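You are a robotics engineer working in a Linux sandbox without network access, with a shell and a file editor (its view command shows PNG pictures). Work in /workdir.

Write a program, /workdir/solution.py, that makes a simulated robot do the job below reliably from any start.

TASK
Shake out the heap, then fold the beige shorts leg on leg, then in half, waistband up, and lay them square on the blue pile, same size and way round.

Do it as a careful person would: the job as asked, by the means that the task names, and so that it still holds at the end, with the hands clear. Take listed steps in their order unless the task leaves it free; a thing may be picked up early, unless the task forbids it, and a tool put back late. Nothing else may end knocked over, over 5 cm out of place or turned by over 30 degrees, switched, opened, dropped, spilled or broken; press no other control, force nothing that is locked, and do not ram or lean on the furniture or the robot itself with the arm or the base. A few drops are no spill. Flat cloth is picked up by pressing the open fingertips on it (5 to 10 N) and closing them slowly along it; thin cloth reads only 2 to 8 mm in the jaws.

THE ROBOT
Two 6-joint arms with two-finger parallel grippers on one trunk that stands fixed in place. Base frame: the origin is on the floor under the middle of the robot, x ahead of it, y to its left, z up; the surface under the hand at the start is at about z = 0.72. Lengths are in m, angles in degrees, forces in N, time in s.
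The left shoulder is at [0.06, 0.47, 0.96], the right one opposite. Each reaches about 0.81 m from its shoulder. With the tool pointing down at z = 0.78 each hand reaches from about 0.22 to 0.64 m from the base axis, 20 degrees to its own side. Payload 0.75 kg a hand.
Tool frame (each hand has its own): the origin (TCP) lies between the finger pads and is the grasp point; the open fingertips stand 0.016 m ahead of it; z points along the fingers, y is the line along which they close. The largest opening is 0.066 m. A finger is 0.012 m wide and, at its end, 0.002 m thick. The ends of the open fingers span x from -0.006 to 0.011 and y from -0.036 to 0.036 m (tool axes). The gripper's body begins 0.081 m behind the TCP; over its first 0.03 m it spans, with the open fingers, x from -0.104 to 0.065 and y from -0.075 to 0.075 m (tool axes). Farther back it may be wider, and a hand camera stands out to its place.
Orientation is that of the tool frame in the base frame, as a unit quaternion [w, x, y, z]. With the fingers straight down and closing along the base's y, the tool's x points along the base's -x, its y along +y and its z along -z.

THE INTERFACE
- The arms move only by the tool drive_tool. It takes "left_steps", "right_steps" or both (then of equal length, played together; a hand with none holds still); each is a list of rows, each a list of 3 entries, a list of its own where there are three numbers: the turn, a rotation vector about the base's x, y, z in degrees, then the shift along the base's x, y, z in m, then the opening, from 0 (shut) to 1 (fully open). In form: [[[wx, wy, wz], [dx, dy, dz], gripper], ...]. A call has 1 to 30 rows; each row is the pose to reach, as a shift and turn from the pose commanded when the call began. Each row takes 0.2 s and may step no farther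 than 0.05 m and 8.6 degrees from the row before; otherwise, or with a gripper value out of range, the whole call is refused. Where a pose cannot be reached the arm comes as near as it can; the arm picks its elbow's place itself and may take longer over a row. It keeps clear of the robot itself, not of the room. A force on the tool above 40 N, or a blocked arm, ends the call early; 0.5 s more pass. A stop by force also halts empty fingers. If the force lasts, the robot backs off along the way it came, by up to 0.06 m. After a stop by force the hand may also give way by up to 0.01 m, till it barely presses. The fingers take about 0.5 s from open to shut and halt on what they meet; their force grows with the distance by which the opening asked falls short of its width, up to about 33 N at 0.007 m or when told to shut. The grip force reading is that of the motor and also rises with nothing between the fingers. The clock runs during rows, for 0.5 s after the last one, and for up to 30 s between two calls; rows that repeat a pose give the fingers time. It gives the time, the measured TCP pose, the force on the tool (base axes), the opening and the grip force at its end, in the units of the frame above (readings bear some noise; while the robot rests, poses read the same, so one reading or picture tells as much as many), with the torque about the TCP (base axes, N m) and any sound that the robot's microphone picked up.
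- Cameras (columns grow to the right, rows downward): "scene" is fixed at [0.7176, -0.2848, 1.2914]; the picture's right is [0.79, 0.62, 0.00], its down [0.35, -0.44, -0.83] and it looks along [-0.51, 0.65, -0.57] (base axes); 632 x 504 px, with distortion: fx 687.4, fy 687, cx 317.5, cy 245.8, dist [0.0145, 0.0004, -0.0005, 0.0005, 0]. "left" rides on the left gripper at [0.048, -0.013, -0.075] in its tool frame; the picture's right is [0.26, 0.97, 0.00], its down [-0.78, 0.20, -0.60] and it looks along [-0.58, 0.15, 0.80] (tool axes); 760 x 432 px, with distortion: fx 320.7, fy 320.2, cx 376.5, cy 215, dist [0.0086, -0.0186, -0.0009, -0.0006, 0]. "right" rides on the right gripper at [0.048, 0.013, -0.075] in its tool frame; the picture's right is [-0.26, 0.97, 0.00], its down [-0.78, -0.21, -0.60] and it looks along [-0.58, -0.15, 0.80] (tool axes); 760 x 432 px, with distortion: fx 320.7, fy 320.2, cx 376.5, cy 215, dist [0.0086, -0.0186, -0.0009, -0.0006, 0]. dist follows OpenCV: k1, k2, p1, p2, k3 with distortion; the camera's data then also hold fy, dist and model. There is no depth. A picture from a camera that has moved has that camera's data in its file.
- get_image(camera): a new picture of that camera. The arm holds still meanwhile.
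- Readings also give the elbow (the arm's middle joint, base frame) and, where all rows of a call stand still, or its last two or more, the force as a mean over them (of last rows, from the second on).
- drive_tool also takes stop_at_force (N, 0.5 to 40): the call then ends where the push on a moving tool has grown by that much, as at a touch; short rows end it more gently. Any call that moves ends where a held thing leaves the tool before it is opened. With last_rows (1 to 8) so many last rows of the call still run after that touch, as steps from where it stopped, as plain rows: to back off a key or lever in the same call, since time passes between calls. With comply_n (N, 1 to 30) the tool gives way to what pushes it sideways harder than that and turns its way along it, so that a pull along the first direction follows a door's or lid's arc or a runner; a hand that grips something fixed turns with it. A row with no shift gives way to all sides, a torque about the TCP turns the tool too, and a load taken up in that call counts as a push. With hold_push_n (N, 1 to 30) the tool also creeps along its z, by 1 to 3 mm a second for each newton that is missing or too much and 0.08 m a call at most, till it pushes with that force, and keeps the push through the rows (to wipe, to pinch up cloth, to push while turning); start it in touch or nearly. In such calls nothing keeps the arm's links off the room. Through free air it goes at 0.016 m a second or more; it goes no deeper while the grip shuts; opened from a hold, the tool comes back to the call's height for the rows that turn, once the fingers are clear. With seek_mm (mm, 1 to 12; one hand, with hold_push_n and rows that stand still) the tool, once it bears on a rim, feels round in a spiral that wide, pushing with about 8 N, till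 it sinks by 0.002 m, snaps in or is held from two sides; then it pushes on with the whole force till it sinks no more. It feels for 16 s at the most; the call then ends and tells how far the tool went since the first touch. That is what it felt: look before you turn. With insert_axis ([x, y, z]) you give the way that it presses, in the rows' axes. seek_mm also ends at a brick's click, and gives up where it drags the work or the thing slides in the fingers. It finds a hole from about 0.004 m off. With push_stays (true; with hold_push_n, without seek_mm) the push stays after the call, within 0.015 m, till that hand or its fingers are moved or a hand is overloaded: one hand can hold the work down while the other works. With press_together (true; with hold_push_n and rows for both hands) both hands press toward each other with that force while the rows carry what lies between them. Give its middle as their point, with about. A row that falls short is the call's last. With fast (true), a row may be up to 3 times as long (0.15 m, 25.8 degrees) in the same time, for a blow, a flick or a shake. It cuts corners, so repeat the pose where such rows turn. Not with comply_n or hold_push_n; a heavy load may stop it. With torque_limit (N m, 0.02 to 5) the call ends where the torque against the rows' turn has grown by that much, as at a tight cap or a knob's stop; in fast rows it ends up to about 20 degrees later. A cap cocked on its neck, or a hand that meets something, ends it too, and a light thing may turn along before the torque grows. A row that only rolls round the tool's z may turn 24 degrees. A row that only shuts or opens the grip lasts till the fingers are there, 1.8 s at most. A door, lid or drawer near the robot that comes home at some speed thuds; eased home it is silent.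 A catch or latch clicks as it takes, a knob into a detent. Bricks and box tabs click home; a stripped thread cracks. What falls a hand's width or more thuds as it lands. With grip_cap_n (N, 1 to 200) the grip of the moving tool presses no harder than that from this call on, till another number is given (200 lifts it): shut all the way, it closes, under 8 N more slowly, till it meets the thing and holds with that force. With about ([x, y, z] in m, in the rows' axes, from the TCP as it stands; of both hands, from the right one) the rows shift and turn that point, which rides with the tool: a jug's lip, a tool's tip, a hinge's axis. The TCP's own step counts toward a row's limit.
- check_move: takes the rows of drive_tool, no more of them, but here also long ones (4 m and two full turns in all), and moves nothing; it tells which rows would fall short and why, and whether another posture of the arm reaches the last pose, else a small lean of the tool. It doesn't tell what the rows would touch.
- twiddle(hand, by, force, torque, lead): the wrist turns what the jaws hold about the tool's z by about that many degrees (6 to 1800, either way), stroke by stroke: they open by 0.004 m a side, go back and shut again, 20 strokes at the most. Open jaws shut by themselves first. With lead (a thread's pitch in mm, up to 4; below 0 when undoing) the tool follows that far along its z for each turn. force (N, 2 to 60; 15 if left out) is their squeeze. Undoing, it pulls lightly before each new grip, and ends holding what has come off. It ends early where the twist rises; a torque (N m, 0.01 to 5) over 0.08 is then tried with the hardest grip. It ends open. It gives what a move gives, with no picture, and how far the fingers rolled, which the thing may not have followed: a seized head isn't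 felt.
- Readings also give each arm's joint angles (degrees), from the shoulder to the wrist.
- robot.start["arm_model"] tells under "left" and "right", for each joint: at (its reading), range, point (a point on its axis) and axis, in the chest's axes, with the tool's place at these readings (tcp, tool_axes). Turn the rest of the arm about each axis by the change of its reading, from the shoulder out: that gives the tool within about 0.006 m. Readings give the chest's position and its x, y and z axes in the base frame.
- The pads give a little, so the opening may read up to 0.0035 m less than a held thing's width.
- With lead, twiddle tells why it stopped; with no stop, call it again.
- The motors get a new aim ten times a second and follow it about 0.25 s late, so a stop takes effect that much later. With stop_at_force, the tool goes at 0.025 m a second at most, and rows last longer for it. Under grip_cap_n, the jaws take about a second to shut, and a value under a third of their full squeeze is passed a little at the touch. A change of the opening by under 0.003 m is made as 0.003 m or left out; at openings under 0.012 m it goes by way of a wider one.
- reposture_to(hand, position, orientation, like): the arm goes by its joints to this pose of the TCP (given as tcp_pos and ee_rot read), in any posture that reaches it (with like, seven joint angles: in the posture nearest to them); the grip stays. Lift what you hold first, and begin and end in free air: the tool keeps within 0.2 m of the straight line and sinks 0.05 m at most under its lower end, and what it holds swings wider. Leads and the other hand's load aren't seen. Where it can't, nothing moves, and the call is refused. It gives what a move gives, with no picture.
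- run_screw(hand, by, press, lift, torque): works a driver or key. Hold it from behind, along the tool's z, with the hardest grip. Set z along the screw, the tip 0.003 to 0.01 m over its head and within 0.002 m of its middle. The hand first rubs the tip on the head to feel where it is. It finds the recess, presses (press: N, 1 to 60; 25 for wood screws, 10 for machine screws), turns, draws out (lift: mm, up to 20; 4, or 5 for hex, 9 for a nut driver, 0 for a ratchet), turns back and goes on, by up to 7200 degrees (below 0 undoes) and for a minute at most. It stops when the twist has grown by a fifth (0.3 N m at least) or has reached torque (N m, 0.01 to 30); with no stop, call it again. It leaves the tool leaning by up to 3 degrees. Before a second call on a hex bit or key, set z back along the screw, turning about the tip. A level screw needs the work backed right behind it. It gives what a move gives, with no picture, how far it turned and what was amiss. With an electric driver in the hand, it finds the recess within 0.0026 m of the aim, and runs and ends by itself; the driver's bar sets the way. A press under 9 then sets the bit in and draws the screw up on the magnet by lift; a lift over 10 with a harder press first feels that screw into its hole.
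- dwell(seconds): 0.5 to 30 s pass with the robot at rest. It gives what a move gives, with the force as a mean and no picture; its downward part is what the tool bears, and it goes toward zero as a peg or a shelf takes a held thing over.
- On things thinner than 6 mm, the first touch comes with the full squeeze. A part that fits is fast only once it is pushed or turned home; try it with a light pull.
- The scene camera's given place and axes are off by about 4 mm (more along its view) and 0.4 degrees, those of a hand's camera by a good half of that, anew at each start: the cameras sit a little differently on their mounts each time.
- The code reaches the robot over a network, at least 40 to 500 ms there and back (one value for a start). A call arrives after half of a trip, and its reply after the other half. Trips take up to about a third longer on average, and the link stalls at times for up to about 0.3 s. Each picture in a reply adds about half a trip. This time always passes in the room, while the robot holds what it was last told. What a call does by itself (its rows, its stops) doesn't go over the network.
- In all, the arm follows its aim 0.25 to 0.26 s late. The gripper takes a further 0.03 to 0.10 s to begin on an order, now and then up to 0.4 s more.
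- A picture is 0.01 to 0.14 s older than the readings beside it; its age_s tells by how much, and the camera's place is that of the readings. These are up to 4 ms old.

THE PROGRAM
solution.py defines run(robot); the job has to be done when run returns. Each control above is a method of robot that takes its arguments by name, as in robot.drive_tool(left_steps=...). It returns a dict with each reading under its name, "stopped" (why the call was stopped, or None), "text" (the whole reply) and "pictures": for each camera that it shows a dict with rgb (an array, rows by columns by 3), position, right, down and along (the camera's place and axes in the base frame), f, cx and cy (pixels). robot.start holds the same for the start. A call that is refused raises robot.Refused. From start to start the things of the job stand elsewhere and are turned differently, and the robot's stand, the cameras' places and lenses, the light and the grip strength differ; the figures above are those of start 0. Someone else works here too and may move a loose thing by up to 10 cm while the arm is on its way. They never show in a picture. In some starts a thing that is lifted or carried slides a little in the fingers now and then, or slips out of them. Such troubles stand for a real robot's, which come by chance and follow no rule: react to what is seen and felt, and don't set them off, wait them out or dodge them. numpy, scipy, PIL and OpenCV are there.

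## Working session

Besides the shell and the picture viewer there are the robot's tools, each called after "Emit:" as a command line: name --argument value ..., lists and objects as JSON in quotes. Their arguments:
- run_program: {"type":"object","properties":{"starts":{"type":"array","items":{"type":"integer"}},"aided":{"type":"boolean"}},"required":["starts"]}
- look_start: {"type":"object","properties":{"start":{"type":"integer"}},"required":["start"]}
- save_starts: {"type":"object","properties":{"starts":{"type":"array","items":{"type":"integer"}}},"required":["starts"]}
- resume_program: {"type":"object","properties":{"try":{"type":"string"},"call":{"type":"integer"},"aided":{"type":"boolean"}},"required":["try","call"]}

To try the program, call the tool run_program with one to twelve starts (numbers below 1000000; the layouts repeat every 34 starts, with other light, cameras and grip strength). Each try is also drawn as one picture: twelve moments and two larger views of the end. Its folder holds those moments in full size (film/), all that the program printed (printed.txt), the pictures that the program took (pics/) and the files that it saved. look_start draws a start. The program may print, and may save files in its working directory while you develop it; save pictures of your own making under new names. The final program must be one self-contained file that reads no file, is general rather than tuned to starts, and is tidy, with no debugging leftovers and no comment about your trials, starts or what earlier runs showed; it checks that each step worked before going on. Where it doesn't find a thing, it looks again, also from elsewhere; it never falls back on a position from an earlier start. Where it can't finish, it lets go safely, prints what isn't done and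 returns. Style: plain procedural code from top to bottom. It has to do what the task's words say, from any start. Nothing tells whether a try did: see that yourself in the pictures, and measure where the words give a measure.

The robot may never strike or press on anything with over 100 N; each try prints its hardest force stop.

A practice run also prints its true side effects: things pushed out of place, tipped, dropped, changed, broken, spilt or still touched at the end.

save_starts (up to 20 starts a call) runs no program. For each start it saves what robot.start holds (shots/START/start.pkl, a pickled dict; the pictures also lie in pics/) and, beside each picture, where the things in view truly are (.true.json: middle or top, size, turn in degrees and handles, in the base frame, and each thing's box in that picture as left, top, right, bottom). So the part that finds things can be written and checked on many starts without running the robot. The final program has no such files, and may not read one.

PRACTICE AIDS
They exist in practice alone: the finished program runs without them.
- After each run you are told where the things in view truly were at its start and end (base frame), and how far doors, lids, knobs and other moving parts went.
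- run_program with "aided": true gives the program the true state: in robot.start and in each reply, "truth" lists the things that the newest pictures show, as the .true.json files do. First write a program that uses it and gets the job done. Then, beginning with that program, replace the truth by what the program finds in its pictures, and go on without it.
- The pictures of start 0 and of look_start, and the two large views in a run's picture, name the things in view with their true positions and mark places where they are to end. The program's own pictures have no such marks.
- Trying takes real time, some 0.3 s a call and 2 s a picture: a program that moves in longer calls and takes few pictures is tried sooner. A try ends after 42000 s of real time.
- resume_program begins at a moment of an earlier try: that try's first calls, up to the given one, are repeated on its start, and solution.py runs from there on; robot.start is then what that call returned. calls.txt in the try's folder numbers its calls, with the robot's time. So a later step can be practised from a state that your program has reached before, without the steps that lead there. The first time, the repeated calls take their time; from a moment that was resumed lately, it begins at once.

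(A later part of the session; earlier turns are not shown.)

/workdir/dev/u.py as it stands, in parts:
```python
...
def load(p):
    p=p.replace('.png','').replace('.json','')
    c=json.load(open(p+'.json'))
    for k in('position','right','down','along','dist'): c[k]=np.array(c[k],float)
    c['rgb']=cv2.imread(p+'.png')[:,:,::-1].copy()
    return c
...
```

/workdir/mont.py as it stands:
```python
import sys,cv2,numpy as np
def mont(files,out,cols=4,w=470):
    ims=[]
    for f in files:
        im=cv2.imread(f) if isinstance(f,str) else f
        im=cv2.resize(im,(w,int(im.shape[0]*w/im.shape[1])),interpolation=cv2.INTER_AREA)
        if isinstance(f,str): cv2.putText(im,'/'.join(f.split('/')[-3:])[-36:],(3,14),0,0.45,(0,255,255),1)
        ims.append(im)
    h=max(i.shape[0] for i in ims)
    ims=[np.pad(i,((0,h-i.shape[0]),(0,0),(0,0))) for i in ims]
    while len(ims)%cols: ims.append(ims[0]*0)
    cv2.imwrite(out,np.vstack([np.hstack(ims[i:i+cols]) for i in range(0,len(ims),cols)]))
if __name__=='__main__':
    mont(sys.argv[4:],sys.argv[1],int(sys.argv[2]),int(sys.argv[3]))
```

Emit:
run_program --starts '[0,1,6,8,12,14,10,21,3,5,17,27]' --aided true

```text
start 0: the program ran to its end; ended at 137 s after 98 calls; force stops 0; side effects: none; picture: runs/009_start0/film.png
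truly, at the start (base frame, m): beige shorts middle [0.449, 0.131, 0.753], its own corners (two of the hem, then the upper outer ends) [[0.403, 0.141, 0.721], [0.412, 0.012, 0.721], [0.517, 0.013, 0.726], [0.542, 0.161, 0.722]], the middle of its top edge [0.469, 0.055, 0.721], 18% lying open; folded blue shorts middle [0.417, 0.541, 0.752], turned -74.0 degrees; folded blue shorts middle [0.42, 0.548, 0.736], turned -77.0 degrees; pile board middle [0.419, 0.547, 0.724], turned -76.0 degrees; work basket middle [0.552, -0.249, 0.765], turned -9.0 degrees
truly, at the end (base frame, m): beige shorts middle [0.482, 0.545, 0.769], its own corners (two of the hem, then the upper outer ends) [[0.355, 0.508, 0.769], [0.501, 0.348, 0.722], [0.674, 0.544, 0.741], [0.528, 0.635, 0.764]], the middle of its top edge [0.56, 0.673, 0.749], 34% lying open; work basket middle [0.552, -0.249, 0.765], turned -9.0 degrees; folded blue shorts middle [0.416, 0.54, 0.752], turned -74.0 degrees; folded blue shorts middle [0.42, 0.548, 0.736], turned -77.0 degrees; pile board middle [0.419, 0.547, 0.724], turned -76.0 degrees

start 1: the program ran to its end; ended at 34 s after 33 calls; force stops 0; side effects: shorts is still touched; picture: runs/009_start1/film.png
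truly, at the start (base frame, m): beige shorts middle [0.411, 0.089, 0.753], its own corners (two of the hem, then the upper outer ends) [[0.457, 0.079, 0.721], [0.448, 0.209, 0.721], [0.343, 0.207, 0.726], [0.318, 0.059, 0.722]], the middle of its top edge [0.391, 0.165, 0.721], 18% lying open; folded blue shorts middle [0.401, 0.532, 0.752], turned -90.0 degrees; work basket middle [0.597, -0.237, 0.765], turned -16.0 degrees; folded blue shorts middle [0.407, 0.538, 0.736], turned -93.0 degrees; pile board middle [0.405, 0.537, 0.724], turned -92.0 degrees
truly, at the end (base frame, m): beige shorts middle [0.418, 0.157, 0.741], its own corners (two of the hem, then the upper outer ends) [[0.246, 0.077, 0.731], [0.528, 0.135, 0.721], [0.318, 0.251, 0.721], [0.557, 0.378, 0.798]], the middle of its top edge [0.399, 0.308, 0.724], 35% lying open; pile board middle [0.405, 0.537, 0.724], turned -92.0 degrees; folded blue shorts middle [0.401, 0.532, 0.752], turned -90.0 degrees; folded blue shorts middle [0.407, 0.538, 0.736], turned -93.0 degrees; work basket middle [0.597, -0.237, 0.765], turned -16.0 degrees

start 6: the program ran to its end; ended at 108 s after 62 calls; force stops 0; side effects: none; picture: runs/009_start6/film.png
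truly, at the start (base frame, m): beige shorts middle [0.411, 0.189, 0.753], its own corners (two of the hem, then the upper outer ends) [[0.457, 0.179, 0.721], [0.448, 0.309, 0.721], [0.343, 0.307, 0.726], [0.318, 0.159, 0.722]], the middle of its top edge [0.391, 0.265, 0.721], 18% lying open; work basket middle [0.573, -0.131, 0.765], turned -9.0 degrees; folded blue shorts middle [0.401, 0.631, 0.752], turned -74.0 degrees; pile board middle [0.403, 0.637, 0.724], turned -75.0 degrees; folded blue shorts middle [0.404, 0.638, 0.736], turned -76.0 degrees
truly, at the end (base frame, m): beige shorts middle [0.693, 0.159, 0.745], its own corners (two of the hem, then the upper outer ends) [[0.765, 0.401, 0.722], [0.57, 0.058, 0.733], [0.66, 0.071, 0.785], [0.674, 0.106, 0.747]], the middle of its top edge [0.774, 0.18, 0.721], 24% lying open; work basket middle [0.571, -0.135, 0.765], turned -8.0 degrees

start 8: the program ran to its end; ended at 132 s after 98 calls; force stops 0; side effects: none; picture: runs/009_start8/film.png
truly, at the start (base frame, m): beige shorts middle [0.449, 0.081, 0.753], its own corners (two of the hem, then the upper outer ends) [[0.403, 0.091, 0.721], [0.412, -0.039, 0.721], [0.517, -0.037, 0.726], [0.542, 0.111, 0.722]], the middle of its top edge [0.469, 0.005, 0.721], 18% lying open; folded blue shorts middle [0.391, 0.533, 0.752], turned -85.0 degrees; folded blue shorts middle [0.396, 0.54, 0.736], turned -88.0 degrees; pile board middle [0.394, 0.539, 0.724], turned -87.0 degrees; work basket middle [0.58, -0.293, 0.765], turned 5.0 degrees
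truly, at the end (base frame, m): beige shorts middle [0.387, 0.539, 0.78], its own corners (two of the hem, then the upper outer ends) [[0.547, 0.599, 0.729], [0.539, 0.464, 0.738], [0.354, 0.506, 0.791], [0.488, 0.627, 0.766]], the middle of its top edge [0.435, 0.468, 0.799], 26% lying open; folded blue shorts middle [0.39, 0.533, 0.752], turned -85.0 degrees; folded blue shorts middle [0.396, 0.54, 0.736], turned -88.0 degrees; pile board middle [0.394, 0.539, 0.724], turned -87.0 degrees; work basket middle [0.58, -0.293, 0.765], turned 5.0 degrees

start 12: the program ran to its end; ended at 114 s after 90 calls; force stops 0; side effects: none; picture: runs/009_start12/film.png
truly, at the start (base frame, m): beige shorts middle [0.449, 0.031, 0.753], its own corners (two of the hem, then the upper outer ends) [[0.403, 0.041, 0.721], [0.412, -0.088, 0.721], [0.517, -0.087, 0.726], [0.542, 0.061, 0.722]], the middle of its top edge [0.469, -0.045, 0.721], 18% lying open; folded blue shorts middle [0.403, 0.417, 0.752], turned -100.0 degrees; work basket middle [0.649, -0.315, 0.765], turned -17.0 degrees; folded blue shorts middle [0.41, 0.422, 0.736], turned -103.0 degrees; pile board middle [0.408, 0.421, 0.724], turned -101.0 degrees
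truly, at the end (base frame, m): beige shorts middle [0.409, 0.008, 0.741], its own corners (two of the hem, then the upper outer ends) [[0.469, 0.085, 0.721], [0.383, -0.042, 0.721], [0.319, -0.114, 0.726], [0.264, -0.057, 0.763]], the middle of its top edge [0.3, 0.034, 0.735], 28% lying open; work basket middle [0.649, -0.315, 0.765], turned -17.0 degrees; pile board middle [0.408, 0.421, 0.724], turned -101.0 degrees; folded blue shorts middle [0.403, 0.417, 0.752], turned -100.0 degrees; folded blue shorts middle [0.41, 0.422, 0.736], turned -103.0 degrees

start 14: the program ran to its end; ended at 120 s after 90 calls; force stops 0; side effects: none; picture: runs/009_start14/film.png
truly, at the start (base frame, m): beige shorts middle [0.461, 0.089, 0.753], its own corners (two of the hem, then the upper outer ends) [[0.507, 0.079, 0.721], [0.498, 0.209, 0.721], [0.393, 0.207, 0.726], [0.368, 0.059, 0.722]], the middle of its top edge [0.441, 0.165, 0.721], 18% lying open; folded blue shorts middle [0.412, 0.513, 0.752], turned -83.0 degrees; folded blue shorts middle [0.416, 0.519, 0.736], turned -86.0 degrees; pile board middle [0.415, 0.518, 0.724], turned -84.0 degrees
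truly, at the end (base frame, m): beige shorts middle [0.413, 0.036, 0.741], its own corners (two of the hem, then the upper outer ends) [[0.344, -0.106, 0.734], [0.412, 0.126, 0.721], [0.461, -0.021, 0.752], [0.304, -0.05, 0.726]], the middle of its top edge [0.449, -0.031, 0.752], 30% lying open; work basket middle [0.661, -0.248, 0.765], turned 10.0 degrees

start 10: the program ran to its end; ended at 35 s after 35 calls; force stops 0; side effects: none; picture: runs/009_start10/film.png
truly, at the start (base frame, m): beige shorts middle [0.461, 0.039, 0.753], its own corners (two of the hem, then the upper outer ends) [[0.507, 0.029, 0.721], [0.498, 0.159, 0.721], [0.393, 0.157, 0.726], [0.368, 0.009, 0.722]], the middle of its top edge [0.441, 0.115, 0.721], 18% lying open; work basket middle [0.59, -0.285, 0.765], turned -9.0 degrees; folded blue shorts middle [0.421, 0.46, 0.752], turned -89.0 degrees
truly, at the end (base frame, m): beige shorts middle [0.46, 0.04, 0.753], its own corners (two of the hem, then the upper outer ends) [[0.507, 0.029, 0.721], [0.495, 0.164, 0.721], [0.387, 0.155, 0.725], [0.361, 0.037, 0.722]], the middle of its top edge [0.441, 0.116, 0.721], 18% lying open; work basket middle [0.59, -0.285, 0.765], turned -9.0 degrees; folded blue shorts middle [0.421, 0.46, 0.752], turned -89.0 degrees; pile board middle [0.425, 0.465, 0.724], turned -90.0 degrees

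start 21: the program ran to its end; ended at 110 s after 70 calls; force stops 0; side effects: shorts is still touched; picture: runs/009_start21/film.png
truly, at the start (base frame, m): beige shorts middle [0.399, 0.181, 0.753], its own corners (two of the hem, then the upper outer ends) [[0.353, 0.191, 0.721], [0.362, 0.062, 0.721], [0.467, 0.063, 0.726], [0.492, 0.211, 0.722]], the middle of its top edge [0.419, 0.105, 0.721], 18% lying open; work basket middle [0.529, -0.188, 0.765], turned 8.0 degrees; folded blue shorts middle [0.408, 0.644, 0.752], turned -92.0 degrees; folded blue shorts middle [0.414, 0.649, 0.736], turned -95.0 degrees; pile board middle [0.412, 0.649, 0.724], turned -94.0 degrees
truly, at the end (base frame, m): beige shorts middle [0.442, 0.13, 0.731], its own corners (two of the hem, then the upper outer ends) [[0.547, 0.367, 0.722], [0.518, -0.036, 0.723], [0.232, 0.017, 0.722], [0.262, 0.038, 0.774]], the middle of its top edge [0.243, 0.177, 0.724], 59% lying open; work basket middle [0.529, -0.188, 0.765], turned 8.0 degrees

start 3: the program ran to its end; ended at 34 s after 31 calls; force stops 0; side effects: shorts is still touched; picture: runs/009_start3/film.png
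truly, at the start (base frame, m): beige shorts middle [0.449, -0.019, 0.753], its own corners (two of the hem, then the upper outer ends) [[0.403, -0.009, 0.721], [0.412, -0.139, 0.721], [0.517, -0.137, 0.726], [0.542, 0.011, 0.722]], the middle of its top edge [0.469, -0.095, 0.721], 18% lying open; work basket middle [0.638, -0.421, 0.765], turned -3.0 degrees; folded blue shorts middle [0.458, 0.425, 0.752], turned -75.0 degrees
truly, at the end (base frame, m): beige shorts middle [0.353, 0.089, 0.749], its own corners (two of the hem, then the upper outer ends) [[0.373, -0.126, 0.724], [0.277, -0.098, 0.725], [0.497, 0.176, 0.722], [0.432, 0.239, 0.787]], the middle of its top edge [0.438, 0.15, 0.734], 28% lying open; folded blue shorts middle [0.458, 0.425, 0.752], turned -75.0 degrees; pile board middle [0.46, 0.431, 0.724], turned -76.0 degrees; folded blue shorts middle [0.461, 0.432, 0.736], turned -77.0 degrees

start 5: the program ran to its end; ended at 32 s after 31 calls; force stops 0; side effects: shorts is still touched; picture: runs/009_start5/film.png
truly, at the start (base frame, m): beige shorts middle [0.449, -0.019, 0.753], its own corners (two of the hem, then the upper outer ends) [[0.403, -0.009, 0.721], [0.412, -0.139, 0.721], [0.517, -0.137, 0.726], [0.542, 0.011, 0.722]], the middle of its top edge [0.469, -0.095, 0.721], 18% lying open; folded blue shorts middle [0.441, 0.371, 0.752], turned -110.0 degrees; pile board middle [0.447, 0.375, 0.724], turned -111.0 degrees; folded blue shorts middle [0.449, 0.375, 0.736], turned -112.0 degrees
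truly, at the end (base frame, m): beige shorts middle [0.358, 0.065, 0.748], its own corners (two of the hem, then the upper outer ends) [[0.307, -0.107, 0.722], [0.256, -0.138, 0.731], [0.514, 0.151, 0.736], [0.434, 0.239, 0.783]], the middle of its top edge [0.462, 0.122, 0.723], 28% lying open; folded blue shorts middle [0.441, 0.371, 0.752], turned -110.0 degrees; pile board middle [0.447, 0.375, 0.724], turned -111.0 degrees; folded blue shorts middle [0.449, 0.375, 0.736], turned -112.0 degrees

start 17: the program ran to its end; ended at 93 s after 70 calls; force stops 0; side effects: none; picture: runs/009_start17/film.png
truly, at the start (base frame, m): beige shorts middle [0.461, -0.061, 0.753], its own corners (two of the hem, then the upper outer ends) [[0.507, -0.071, 0.721], [0.498, 0.059, 0.721], [0.393, 0.057, 0.726], [0.368, -0.091, 0.722]], the middle of its top edge [0.441, 0.015, 0.721], 18% lying open; folded blue shorts middle [0.387, 0.389, 0.752], turned -101.0 degrees; folded blue shorts middle [0.393, 0.394, 0.736], turned -103.0 degrees; pile board middle [0.392, 0.394, 0.724], turned -102.0 degrees
truly, at the end (base frame, m): beige shorts middle [0.36, -0.016, 0.735], its own corners (two of the hem, then the upper outer ends) [[0.476, -0.192, 0.721], [0.575, -0.06, 0.722], [0.258, 0.129, 0.734], [0.237, 0.162, 0.722]], the middle of its top edge [0.387, 0.063, 0.725], 41% lying open; folded blue shorts middle [0.387, 0.389, 0.752], turned -101.0 degrees; pile board middle [0.392, 0.394, 0.724], turned -102.0 degrees; folded blue shorts middle [0.393, 0.394, 0.736], turned -103.0 degrees

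start 27: the program ran to its end; ended at 129 s after 98 calls; force stops 0; side effects: none; picture: runs/009_start27/film.png
truly, at the start (base frame, m): beige shorts middle [0.411, 0.039, 0.753], its own corners (two of the hem, then the upper outer ends) [[0.457, 0.029, 0.721], [0.448, 0.159, 0.721], [0.343, 0.157, 0.726], [0.318, 0.009, 0.722]], the middle of its top edge [0.391, 0.115, 0.721], 18% lying open; work basket middle [0.56, -0.316, 0.765], turned 7.0 degrees
truly, at the end (base frame, m): beige shorts middle [0.372, 0.491, 0.781], its own corners (two of the hem, then the upper outer ends) [[0.592, 0.498, 0.732], [0.474, 0.445, 0.761], [0.406, 0.344, 0.748], [0.34, 0.538, 0.782]], the middle of its top edge [0.432, 0.475, 0.795], 26% lying open; folded blue shorts middle [0.385, 0.529, 0.752], turned -91.0 degrees; folded blue shorts middle [0.391, 0.535, 0.736], turned -93.0 degrees; pile board middle [0.389, 0.535, 0.724], turned -92.0 degrees; work basket middle [0.56, -0.316, 0.765], turned 7.0 degrees
```

```bash
cd /workdir; cat > dev/lg.sh <<'E'
#!/bin/bash
# usage: lg.sh run start [grep]
grep -E "${3:-.}" runs/$1_start$2/log.txt | sed -E 's/, /,/g; s/\[[0-9]+\|/[/; s/\b0\././g; s/ \(the readings.*//; s/the commanded pose is now.*//; s/ err \[[^]]*\]//; s/ Fz [-.0-9]*//' | cut -c1-${4:-170}
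E
chmod +x dev/lg.sh; dev/lg.sh 009 0; tail -1 runs/009_start0/log.txt | cut -c1-20
```

```text
[.0] start 0 variant 0
[9.4]   TRUTH heap [[.403,.141,.721],[.412,.012,.721],[.517,.013,.726],[.542,.161,.722]] neck [.469,.055,.721] top .835 open .18 
[11.3]   TRUTH heap [[.403,.141,.721],[.412,.012,.721],[.517,.013,.726],[.542,.161,.722]] neck [.469,.055,.721] top .835 open .18 
[16.1] press left [.533,.16,.74] w 66.1 g .0
[19.2] shut left [.533,.16,.74] w 6.5 g 8.3
[21.1] lift left [.528,.164,.755] w 2.7 g 33.4
[27.0] shake left [.386,.114,1.43] w 2.7 g 32.8
[27.0]   TRUTH hang [[.476,.136,.995],[.321,.07,.793],[.345,.009,1.119],[.396,.101,1.424]] neck [.379,.02,1.255] top 1.434 open .12 
[31.9] fan left [.433,.373,.841] w 2.5 g 32.9
[33.7]   TRUTH fan [[.388,.014,.722],[.19,.087,.722],[.295,.094,.755],[.432,.373,.825]] neck [.373,.217,.768] top .841 open .33 
[38.7] press right [.308,.101,.753] w 65.9 g .0
[41.8] shut right [.313,.099,.751] w 6.1 g 8.2
[43.7] lift right [.308,.093,.762] w 4.0 g 32.4
[43.7] yc .142 basket edge -.118
[46.7] spread left [.334,.309,1.304] w 2.5 g 33.0
[46.7] spread right [.335,-.02,1.291] w 4.0 g 32.6
[49.7] shake left [.334,.311,1.306] w 2.5 g 33.2
[49.7] shake right [.33,-.025,1.294] w 4.0 g 32.9
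[49.7]   TRUTH spread [[.318,.155,.87],[.272,-.045,.967],[.333,-.036,1.279],[.344,.305,1.294]] neck [.334,.118,1.303] top 1.308 open .15 
[54.0] laid left [.284,.307,.76] w 2.5 g 33.2
[54.0] laid right [.28,-.023,.752] w 3.8 g 33.4
[58.7]   TRUTH flat [[.663,.135,.735],[.513,-.072,.722],[.27,-.047,.733],[.269,.297,.747]] neck [.261,.118,.738] top .793 open .54 
[64.7] press left [.277,.28,.756] w 66.1 g .0
[71.4] shut left [.274,.283,.756] w 7.0 g 17.1
[72.8] lift left [.273,.284,.785] w 6.8 g 16.7
[75.8] over left [.28,-.022,.749] w 1.8 g 33.4
[80.8]   TRUTH leg [[.657,.143,.735],[.513,-.072,.722],[.269,-.049,.731],[.313,-.028,.754]] neck [.248,.112,.733] top .789 open .39 
[86.7] press right [.299,-.021,.748] w 66.1 g .0
[86.7] press left [.266,.102,.752] w 66.1 g .1
[88.6] STOPPED stopped in row 1 (left hand): the held thing left the tool; 
[90.3] shut right [.298,-.022,.747] w 4.1 g 4.3
[90.3] shut left [.267,.104,.754] w 4.5 g 32.9
[91.7] lift right [.3,-.022,.773] w 4.1 g 4.1
[91.7] lift left [.268,.104,.781] w 4.5 g 33.2
[91.7] half .056
[97.0] shake left [.365,.075,1.285] w 4.3 g 33.3
[97.0] shake right [.367,-.028,1.294] w 4.0 g 3.9
[97.0]   TRUTH halfhang [[.466,.054,.88],[.354,.127,.77],[.318,.154,1.111],[.369,-.03,1.29]] neck [.37,.083,1.266] top 1.308 open .13 
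[101.1]   TRUTH z [[.485,.086,.722],[.334,.132,.722],[.478,.161,.816],[.567,-.039,.973]] neck [.563,.089,.956] top .989 open .25 
[104.8] STOPPED None ['right hand out of reach,approached as far as the arm can']
[104.8] folded left [.288,.077,.755] w 4.3 g 33.0
[104.8] folded right [.289,-.03,.762] w 4.0 g 3.7
[110.6]   TRUTH folded [[.473,.088,.721],[.328,.133,.722],[.433,.176,.753],[.28,-.05,.733]] neck [.289,.097,.741] top .807 open .27 
[110.6] corners [[.287,.184],[.268,-.054],[.544,-.002],[.541,.146]]
[117.8] press left [.52,.068,.751] w 65.9 g .1
[121.2] shut left [.518,.068,.749] w 4.7 g 32.9
[122.6] lift left [.516,.071,.764] w 4.7 g 32.7
[122.6] pile {'name': 'folded blue shorts','centre': [.417,.541,.752],'size': [.317,.278,.016],'yaw': -74.0,'tilt': 0,'foot_top_z': [.744,.76]}
[132.4] placed left [.295,.533,.8] w 4.0 g 33.5
[137.0]   TRUTH end [[.355,.508,.769],[.501,.348,.722],[.674,.544,.741],[.528,.635,.764]] neck [.56,.673,.749] top .817 open .34 
[137.0] corners [[.272,.576,.774],[.505,.333,.722],[.676,.544,.731],[.561,.691,.739]]
[3032|137.0] corners
```

```bash
cd /workdir && cat >> dev/u.py <<'E'
import pickle
def runlog(run,s):
    d=f'/workdir/runs/{run:03d}_start{s}'; L=pickle.load(open(d+'/log.pkl','rb'))
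    fs={h:sorted(glob.glob(d+f'/pics/*_{h}.png')) for h in('left','right','scene')}
    for e in L: e['file']=fs[e['h']].pop(0)
    return L
def lab(im,t):
    im=im.copy(); cv2.putText(im,t,(4,24),0,0.8,(0,0,0),4); cv2.putText(im,t,(4,24),0,0.8,(0,255,255),2); return im
E
cat > dev/show.py <<'E'
import sys;sys.path.insert(0,'/workdir/dev')
from u import *
run=int(sys.argv[1]); starts=map(int,sys.argv[2].split(',')); want=sys.argv[3].split(','); ims=[]
for s in starts:
    for e in runlog(run,s):
        if e['tag'] in want or e['tag']+':'+e['h'][0] in want:
            im=cv2.imread(e['file'])
            if e['h']=='scene': im=np.pad(cv2.resize(im,(542,432)),((0,0),(0,218),(0,0)))
            else: im=im[::-1,::-1]
            ims.append(lab(im,'%d %s %s %.0f'%(s,e['tag'],e['h'][0],e['t'])))
mont(ims,'/workdir/tmp/a.png',int(sys.argv[4]),int(sys.argv[5]))
E
python3 dev/show.py 9 0,1,6,8,12,14,21,3,5,17,27 fan:r 4 480
```

```text
(no output)
```

View /workdir/tmp/a.png

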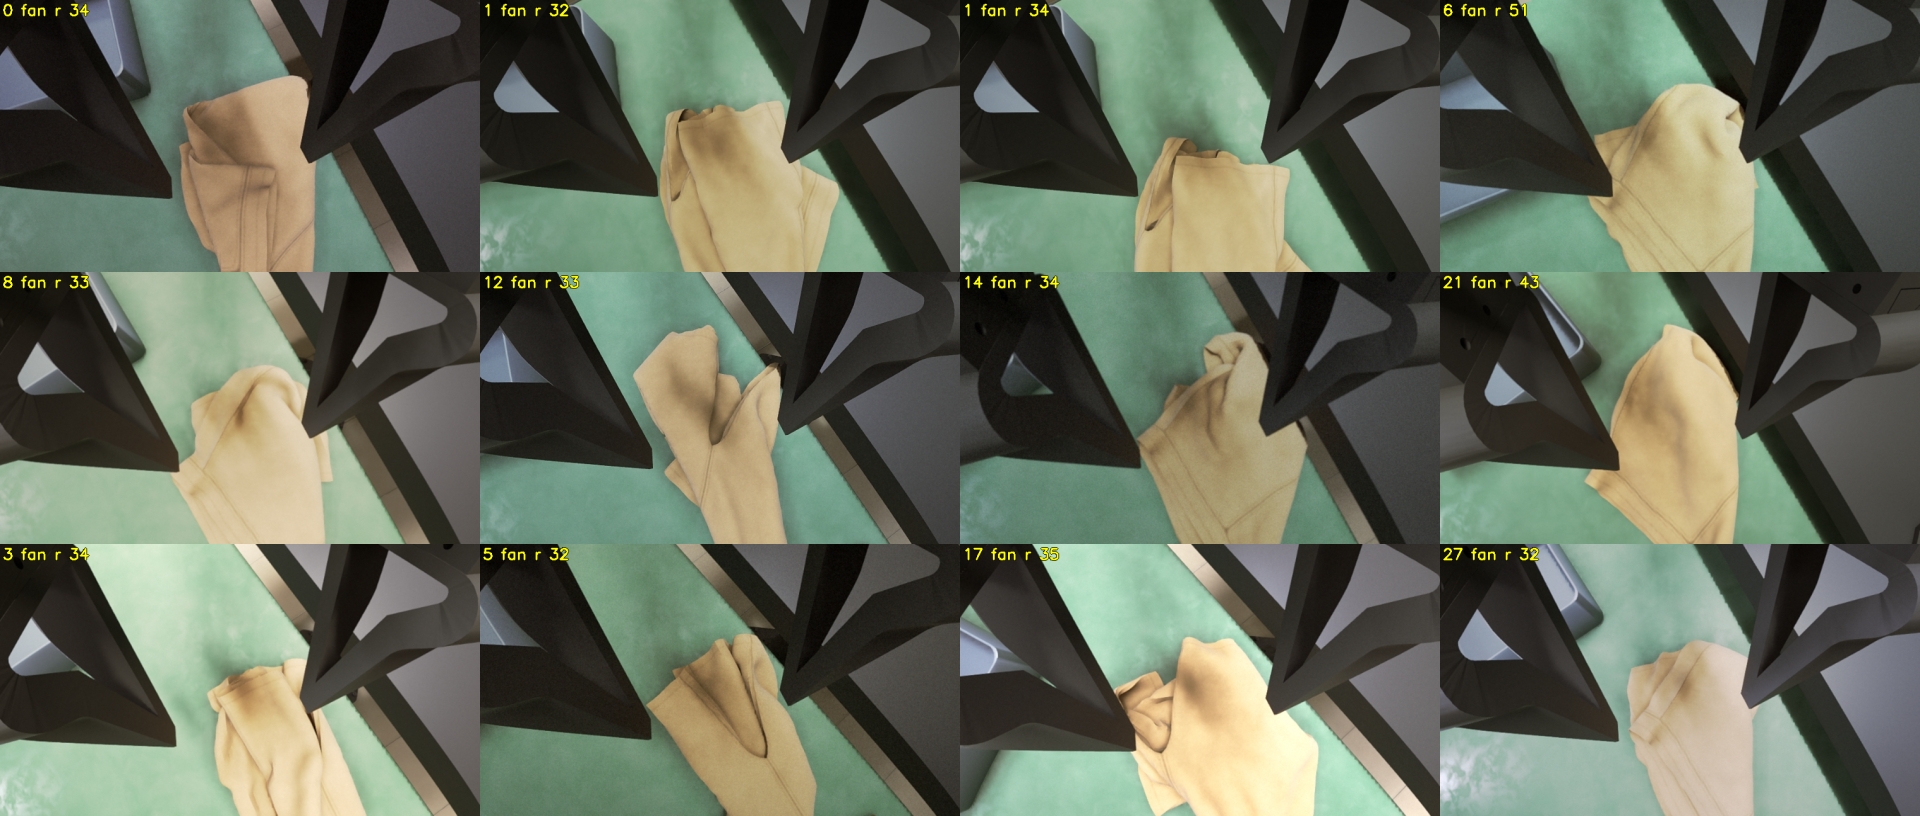

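```bash
cd /workdir && python3 dev/show.py 9 0,8,12,14,21,17,27 spread:s,flat:l,leg:l,folded:l 4 480; for s in 8 12 14 21 17 27; do echo == $s; dev/lg.sh 009 $s "TRUTH (spread|flat|leg|half)|STOP|UNRE|lift" 150; done
```

```text
== 8
[20.5] lift left [.526,.113,.757] w 3.0 g 7.2
[45.7] lift right [.445,.056,.759] w 1.9 g 25.5
[53.0]   TRUTH spread [[.298,.261,.853],[.305,-.123,.82],[.33,-.086,1.299],[.361,.257,1.287]] neck [.397,.072,1.248] top 1.311 open .15 
[62.7]   TRUTH flat [[.699,.308,.724],[.613,-.094,.721],[.264,-.103,.739],[.261,.249,.757]] neck [.275,.069,.725] top .757 open .8 
[72.1] lift left [.265,.237,.781] w 3.4 g 3.8
[80.1]   TRUTH leg [[.518,.283,.731],[.613,-.094,.721],[.26,-.111,.733],[.283,-.102,.747]] neck [.268,.062,.726] top .765 open .56 
[90.1] lift right [.28,-.096,.781] w 3.8 g 4.1
[90.1] lift left [.28,.051,.775] w 2.7 g 24.8
[95.4]   TRUTH halfhang [[.383,-.138,.823],[.376,.028,.746],[.283,.008,1.1],[.365,-.105,1.263]] neck [.354,.037,1.255] top 1.29 open .13 
[102.9] STOPPED None ['right hand out of reach,approached as far as the arm can']
[117.5] STOPPED stopped in row 1 (left hand): the held thing left the tool; 
[120.0] lift left [.48,.018,.773] w 9.5 g 24.8
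== 12
[21.1] lift left [.521,.064,.758] w 2.7 g 33.1
[42.9] lift right [.418,-.009,.755] w 4.1 g 32.8
[48.8]   TRUTH spread [[.281,.057,.905],[.336,-.153,.965],[.336,-.079,1.285],[.336,.251,1.285]] neck [.392,.094,1.229] top 1.316 open .18 
[57.5]   TRUTH flat [[.644,.065,.732],[.559,-.134,.722],[.278,-.086,.75],[.271,.256,.741]] neck [.301,.095,.743] top .778 open .5 
[67.5] lift left [.275,.241,.779] w 1.9 g 32.8
[75.3]   TRUTH leg [[.642,.067,.732],[.563,-.132,.721],[.281,-.086,.753],[.316,-.055,.746]] neck [.296,.053,.746] top .778 open .4 
[83.0] STOPPED stopped in row 1 (left hand): the held thing left the tool; 
[85.5] lift right [.313,-.06,.779] w 3.2 g 13.9
[85.5] lift left [.312,.04,.775] w 8.6 g 22.0
[90.8]   TRUTH halfhang [[.428,.053,.917],[.379,-.055,.851],[.339,-.083,1.256],[.358,-.053,1.313]] neck [.374,.017,1.261] top 1.324 open .11 
[114.3] lift left [.506,.021,.774] w .0 g 25.8
== 14
[22.0] lift left [.372,.068,.762] w 2.9 g 4.8
[43.9] lift right [.411,.032,.76] w 1.7 g 32.8
[50.0]   TRUTH spread [[.37,.376,.835],[.303,-.073,.819],[.328,-.027,1.294],[.36,.319,1.287]] neck [.406,.139,1.237] top 1.301 open .16 
[59.3]   TRUTH flat [[.54,.318,.722],[.537,-.105,.726],[.272,-.045,.731],[.279,.31,.759]] neck [.283,.138,.725] top .766 open .66 
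[70.4] lift left [.282,.299,.78] w 2.0 g 33.1
[78.8]   TRUTH leg [[.462,.237,.722],[.536,-.106,.726],[.273,-.06,.728],[.287,-.036,.757]] neck [.271,.122,.724] top .766 open .46 
[89.5] lift right [.29,-.039,.777] w 2.6 g 33.2
[89.5] lift left [.284,.114,.776] w 1.7 g 32.6
[95.1]   TRUTH halfhang [[.377,-.096,.831],[.424,.137,.721],[.284,.027,1.08],[.356,-.037,1.293]] neck [.3,.011,1.133] top 1.302 open .15 
[102.8] STOPPED None ['left hand out of reach,approached as far as the arm can']
[120.2] lift left [.518,.074,.768] w .0 g 24.2
== 21
[29.2] lift left [.478,.214,.76] w 3.0 g 7.1
[57.1] lift right [.468,.08,.759] w 2.6 g 33.1
[64.9]   TRUTH spread [[.337,.398,.836],[.302,-.036,.836],[.332,.033,1.31],[.362,.364,1.287]] neck [.4,.173,1.252] top 1.313 open .15 
[75.9]   TRUTH flat [[.701,.362,.722],[.518,-.036,.723],[.232,.022,.722],[.271,.359,.754]] neck [.251,.183,.727] top .771 open .8 
[88.8] lift left [.27,.343,.785] w 2.2 g 4.2
[92.0] STOPPED None ['left hand out of reach,approached as far as the arm can']
[97.3]   TRUTH leg [[.547,.367,.722],[.518,-.036,.723],[.232,.018,.722],[.255,.044,.755]] neck [.243,.178,.724] top .771 open .59 
[104.0] STOPPED None ['left hand out of reach,approached as far as the arm can']
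[109.9] lift right [.257,.041,.776] w 1.8 g 33.1
[109.9] lift left [.25,.16,.792] w .0 g 25.2
== 17
[23.2] lift left [.363,-.079,.759] w 2.7 g 25.4
[43.9] STOPPED stopped in row 1 (right hand): the held thing left the tool; 
[46.6] lift right [.379,-.042,.769] w 8.3 g 21.8
[52.5]   TRUTH spread [[.274,-.151,1.034],[.387,-.159,.923],[.35,-.144,1.249],[.322,.15,1.268]] neck [.307,-.02,1.172] top 1.304 open .15 
[59.9] STOPPED None ['left hand out of reach,approached as far as the arm can','right hand out of reach,approached as far as the arm can']
[62.8]   TRUTH flat [[.479,-.195,.721],[.6,-.192,.722],[.355,-.097,.788],[.259,.153,.721]] neck [.399,.018,.722] top .794 open .36 
[74.2] lift right [.358,-.101,.766] w 6.5 g 11.1
[82.3]   TRUTH leg [[.476,-.192,.721],[.575,-.06,.722],[.258,.129,.734],[.237,.162,.722]] neck [.387,.063,.725] top .78 open .41 
[86.5] STOPPED None ['right hand out of reach,approached as far as the arm can']
[87.8] STOPPED None ['right hand out of reach,approached as far as the arm can']
[93.4] lift left [.257,.146,.845] w .0 g 19.6
[93.4] lift right [.374,.026,.858] w .0 g 18.0
== 27
[20.9] lift left [.321,.02,.76] w 2.3 g 33.1
[42.6] lift right [.408,.015,.756] w 5.5 g 6.3
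[48.8]   TRUTH spread [[.283,.18,.823],[.282,-.176,.825],[.335,-.177,1.293],[.356,.161,1.282]] neck [.401,-.013,1.212] top 1.3 open .13 
[58.5]   TRUTH flat [[.705,.229,.721],[.592,-.137,.722],[.266,-.178,.752],[.273,.168,.747]] neck [.29,-.004,.725] top .77 open .79 
[68.3] lift right [.268,-.163,.772] w 2.5 g 33.5
[76.4]   TRUTH leg [[.707,.226,.721],[.517,-.096,.722],[.286,.178,.759],[.266,.192,.747]] neck [.271,.028,.725] top .772 open .58 
[86.9] lift left [.285,.173,.785] w 2.7 g 5.9
[86.9] lift right [.282,.036,.769] w 3.4 g 33.3
[92.1]   TRUTH halfhang [[.398,-.073,.736],[.406,.11,.811],[.372,.114,1.277],[.308,-.057,1.082]] neck [.357,.001,1.252] top 1.295 open .13 
[99.4] STOPPED None ['left hand out of reach,approached as far as the arm can']
[116.2] lift left [.481,.029,.768] w 7.3 g 27.4
```

View /workdir/tmp/a.png

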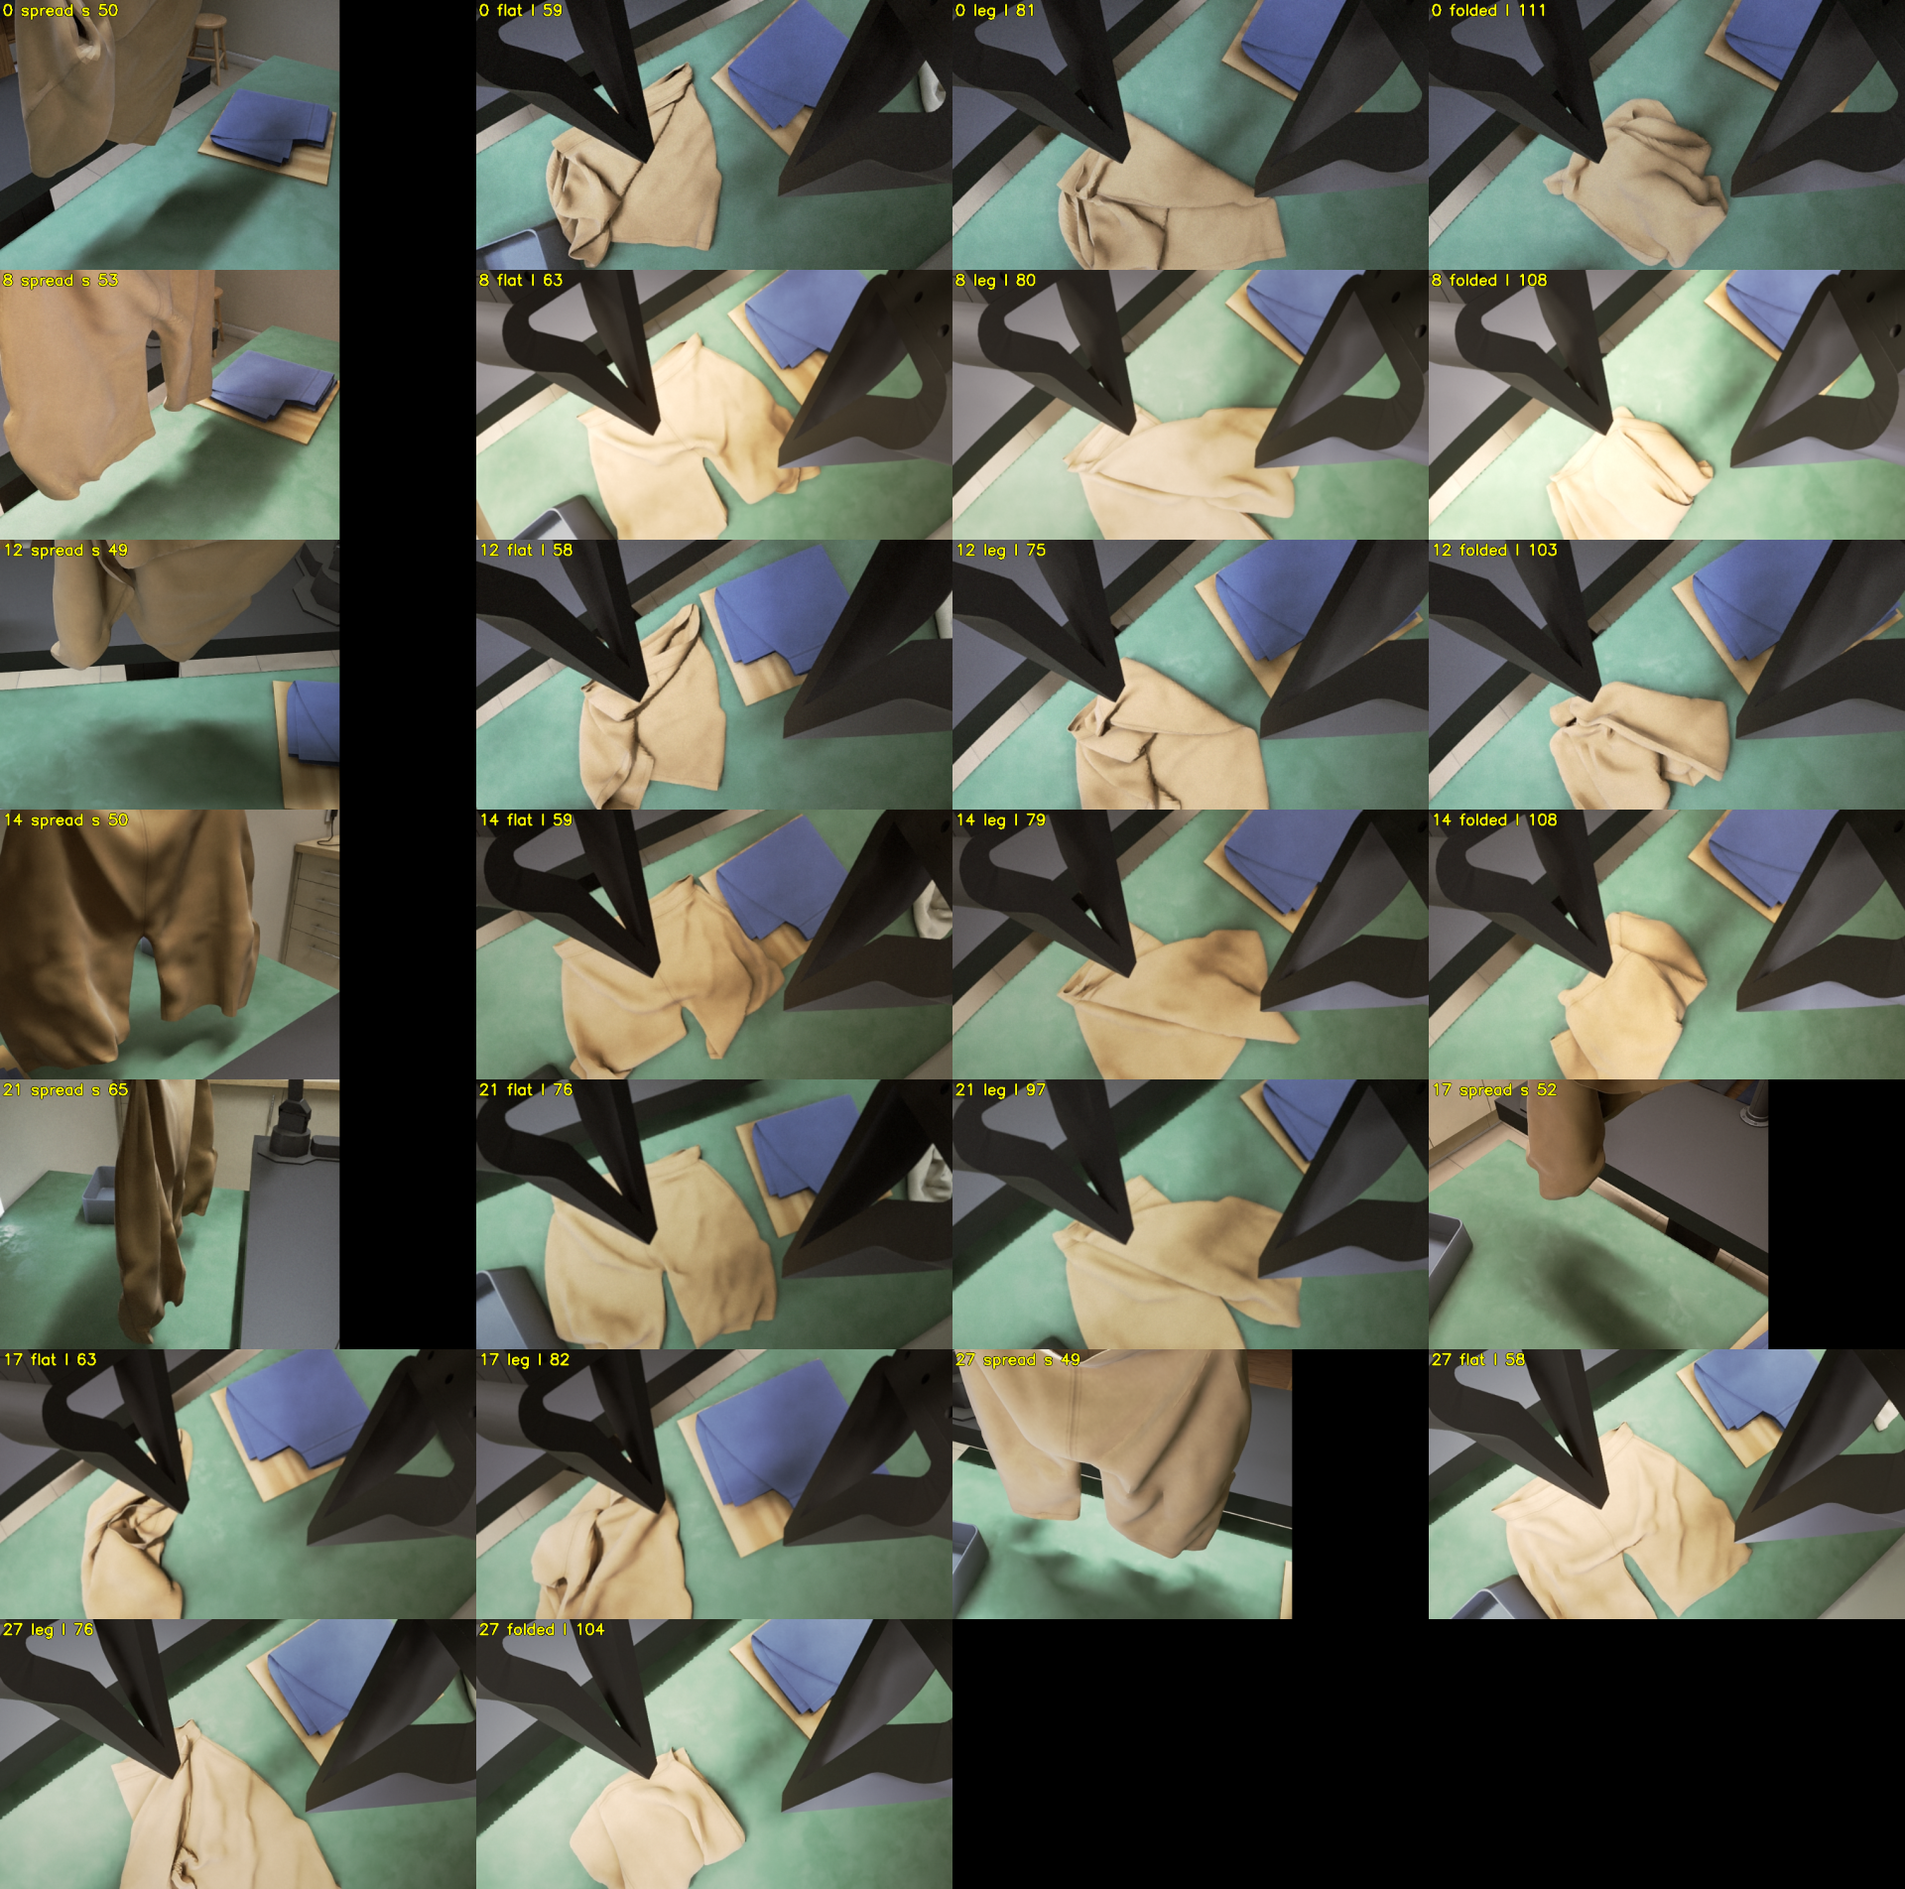

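```bash
cd /workdir && for s in 0 8 14 21 27 10; do echo == $s; grep -E "press|shut" runs/009_start$s/log.txt | sed -E 's/, /,/g; s/\[[0-9]+\|/[/; s/\b0\././g' ; done; sed -n 50,62p runs/009_start8/calls.txt | cut -c1-260; for s in 1 3 5 6; do dev/lg.sh 009 $s "UNRE|STOP"; done
```

```text
== 0
[16.1] press left [.533,.16,.74] err [-1,2,-10] Fz 5.4 w 66.1 g .0
[19.2] shut left [.533,.16,.74] err [-1,1,0] Fz -1.1 w 6.5 g 8.3
[38.7] press right [.308,.101,.753] err [0,0,1] Fz 10.7 w 65.9 g .0
[41.8] shut right [.313,.099,.751] err [5,-2,-3] Fz .6 w 6.1 g 8.2
[64.7] press left [.277,.28,.756] err [1,-1,6] Fz 4.2 w 66.1 g .0
[71.4] shut left [.274,.283,.756] err [-2,3,0] Fz -8.8 w 7.0 g 17.1
[86.7] press right [.299,-.021,.748] err [-2,-1,-9] Fz 5.0 w 66.1 g .0
[86.7] press left [.266,.102,.752] err [0,1,-5] Fz 5.4 w 66.1 g .1
[90.3] shut right [.298,-.022,.747] err [-2,-1,-6] Fz -6.2 w 4.1 g 4.3
[90.3] shut left [.267,.104,.754] err [1,2,-4] Fz -4.9 w 4.5 g 32.9
[117.8] press left [.52,.068,.751] err [-11,-1,-18] Fz 6.3 w 65.9 g .1
[121.2] shut left [.518,.068,.749] err [-13,-1,-1] Fz 1.4 w 4.7 g 32.9
== 8
[15.6] press left [.529,.11,.741] err [-3,2,-10] Fz 5.9 w 66.1 g .1
[19.1] shut left [.529,.111,.74] err [-3,4,-1] Fz 1.0 w 3.4 g 8.1
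[37.6] press right [.447,.057,.744] err [-4,-3,-10] Fz 7.7 w 66.1 g .1
[44.4] shut right [.445,.058,.741] err [-6,-2,-2] Fz -1.5 w 1.9 g 24.5
[68.4] press left [.268,.233,.753] err [-1,1,3] Fz 5.3 w 65.7 g .1
[70.8] shut left [.266,.235,.753] err [-2,3,-1] Fz -9.1 w 3.4 g 3.9
[85.7] press right [.283,-.092,.758] err [-2,-1,1] Fz 5.1 w 65.7 g .1
[85.7] press left [.281,.05,.75] err [-1,3,-7] Fz 5.7 w 66.1 g .0
[88.2] shut right [.282,-.095,.755] err [-3,-4,-3] Fz -5.5 w 4.2 g 4.5
[88.2] shut left [.28,.052,.749] err [-2,5,-1] Fz -3.9 w 4.2 g 2.8
[115.4] press left [.481,.016,.757] err [-4,0,-11] Fz 7.2 w 65.4 g .5
[118.7] shut left [.482,.016,.754] err [0,0,-6] Fz -3.6 w 9.5 g 25.2
== 14
[17.4] press left [.374,.064,.743] err [-1,2,-7] Fz 5.1 w 66.1 g .1
[20.6] shut left [.373,.066,.742] err [-2,4,-1] Fz -.5 w 3.2 g 4.3
[39.8] press right [.415,.036,.746] err [-2,-4,-7] Fz 4.9 w 66.1 g .1
[42.4] shut right [.413,.034,.74] err [-4,-7,-6] Fz -4.0 w 1.7 g 33.3
[65.8] press left [.286,.297,.75] err [0,4,0] Fz 5.5 w 65.5 g .1
[68.9] shut left [.283,.299,.752] err [-2,6,1] Fz -10.6 w 2.0 g 32.6
[85.0] press right [.291,-.037,.754] err [-2,-5,-3] Fz 5.5 w 66.1 g .1
[85.0] press left [.284,.113,.751] err [-1,5,-6] Fz 5.4 w 66.1 g .0
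[88.1] shut right [.29,-.038,.752] err [-3,-6,-2] Fz -4.9 w 2.6 g 33.2
[88.1] shut left [.284,.114,.749] err [-2,6,-2] Fz -4.3 w 1.7 g 33.1
[116.3] press left [.522,.071,.753] err [-6,0,-16] Fz 5.1 w 66.1 g .3
[118.8] shut left [.521,.072,.751] err [-7,1,-2] Fz -2.2 w .0 g 23.5
== 21
[23.5] press left [.483,.209,.742] err [-1,0,-8] Fz 5.2 w 65.9 g .0
[27.5] shut left [.481,.211,.74] err [-3,3,-2] Fz .5 w 3.0 g 7.1
[50.4] press right [.468,.083,.742] err [-3,-1,-11] Fz 6.4 w 65.9 g .1
[54.9] shut right [.469,.083,.742] err [-3,-2,0] Fz -5.3 w 3.5 g 3.2
[84.3] press left [.274,.339,.754] err [-2,-2,4] Fz 4.9 w 65.9 g .0
[87.2] shut left [.273,.341,.755] err [-3,0,0] Fz -9.8 w 2.1 g 5.1
[105.7] press right [.259,.045,.757] err [0,-1,-13] Fz 4.5 w 65.9 g .0
[105.7] press left [.253,.156,.765] err [1,1,-8] Fz 7.4 w 65.9 g .1
[108.3] shut right [.259,.043,.756] err [0,-2,-1] Fz -1.7 w 1.8 g 32.7
[108.3] shut left [.252,.16,.764] err [0,4,-1] Fz -5.7 w .0 g 24.8
== 27
[15.9] press left [.323,.016,.743] err [-3,4,-7] Fz 7.2 w 65.9 g .0
[19.5] shut left [.323,.018,.743] err [-3,6,0] Fz 1.1 w 2.3 g 33.5
[37.4] press right [.414,.02,.746] err [-2,0,-5] Fz 5.5 w 65.9 g .1
[41.2] shut right [.41,.023,.744] err [-7,3,-2] Fz -.8 w 5.7 g 6.4
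[64.2] press right [.271,-.161,.747] err [-2,1,-3] Fz 4.5 w 65.9 g .0
[66.9] shut right [.27,-.162,.746] err [-4,0,-1] Fz -5.0 w 2.5 g 32.8
[82.0] press left [.286,.171,.756] err [-4,1,-1] Fz 4.9 w 65.9 g .0
[82.0] press right [.284,.04,.748] err [-1,-2,-9] Fz 4.9 w 65.7 g .0
[85.0] shut left [.286,.174,.754] err [-4,5,-2] Fz -8.4 w 2.7 g 6.2
[85.0] shut right [.283,.039,.748] err [-2,-3,-1] Fz -.9 w 5.3 g 5.4
[111.8] press left [.485,.025,.76] err [-1,-2,-9] Fz 9.9 w 65.9 g .3
[114.8] shut left [.486,.024,.759] err [-1,-3,-1] Fz 2.8 w 7.8 g 28.7
== 10
[17.1] press left [.374,.014,.743] err [-2,3,-7] Fz 7.0 w 65.8 g .1
[20.4] shut left [.372,.016,.741] err [-4,5,-2] Fz 1.8 w .0 g 16.9
[28.0] press left [.364,.038,.744] err [-4,2,-6] Fz 5.2 w 66.1 g .2
[31.3] shut left [.363,.04,.743] err [-5,4,-1] Fz .8 w .0 g 17.0
50 66.0 s drive_tool
51 66.0 s get_image
52 67.0 s drive_tool
53 68.4 s drive_tool
54 69.6 s drive_tool
55 70.8 s drive_tool
56 72.1 s drive_tool
57 75.5 s drive_tool
58 77.5 s drive_tool
59 80.1 s drive_tool
60 80.1 s get_image
61 80.2 s get_image
62 80.3 s get_image
[34.1] UNREACHABLE right [.336,.255]
[33.6] UNREACHABLE right [.484,.163]
[31.9] UNREACHABLE right [.496,.149]
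[75.2] STOPPED None ['right hand out of reach,approached as far as the arm can']
[78.1] STOPPED None ['right hand out of reach,approached as far as the arm can']
[106.2] UNREACHABLE right [.675,.113]
```

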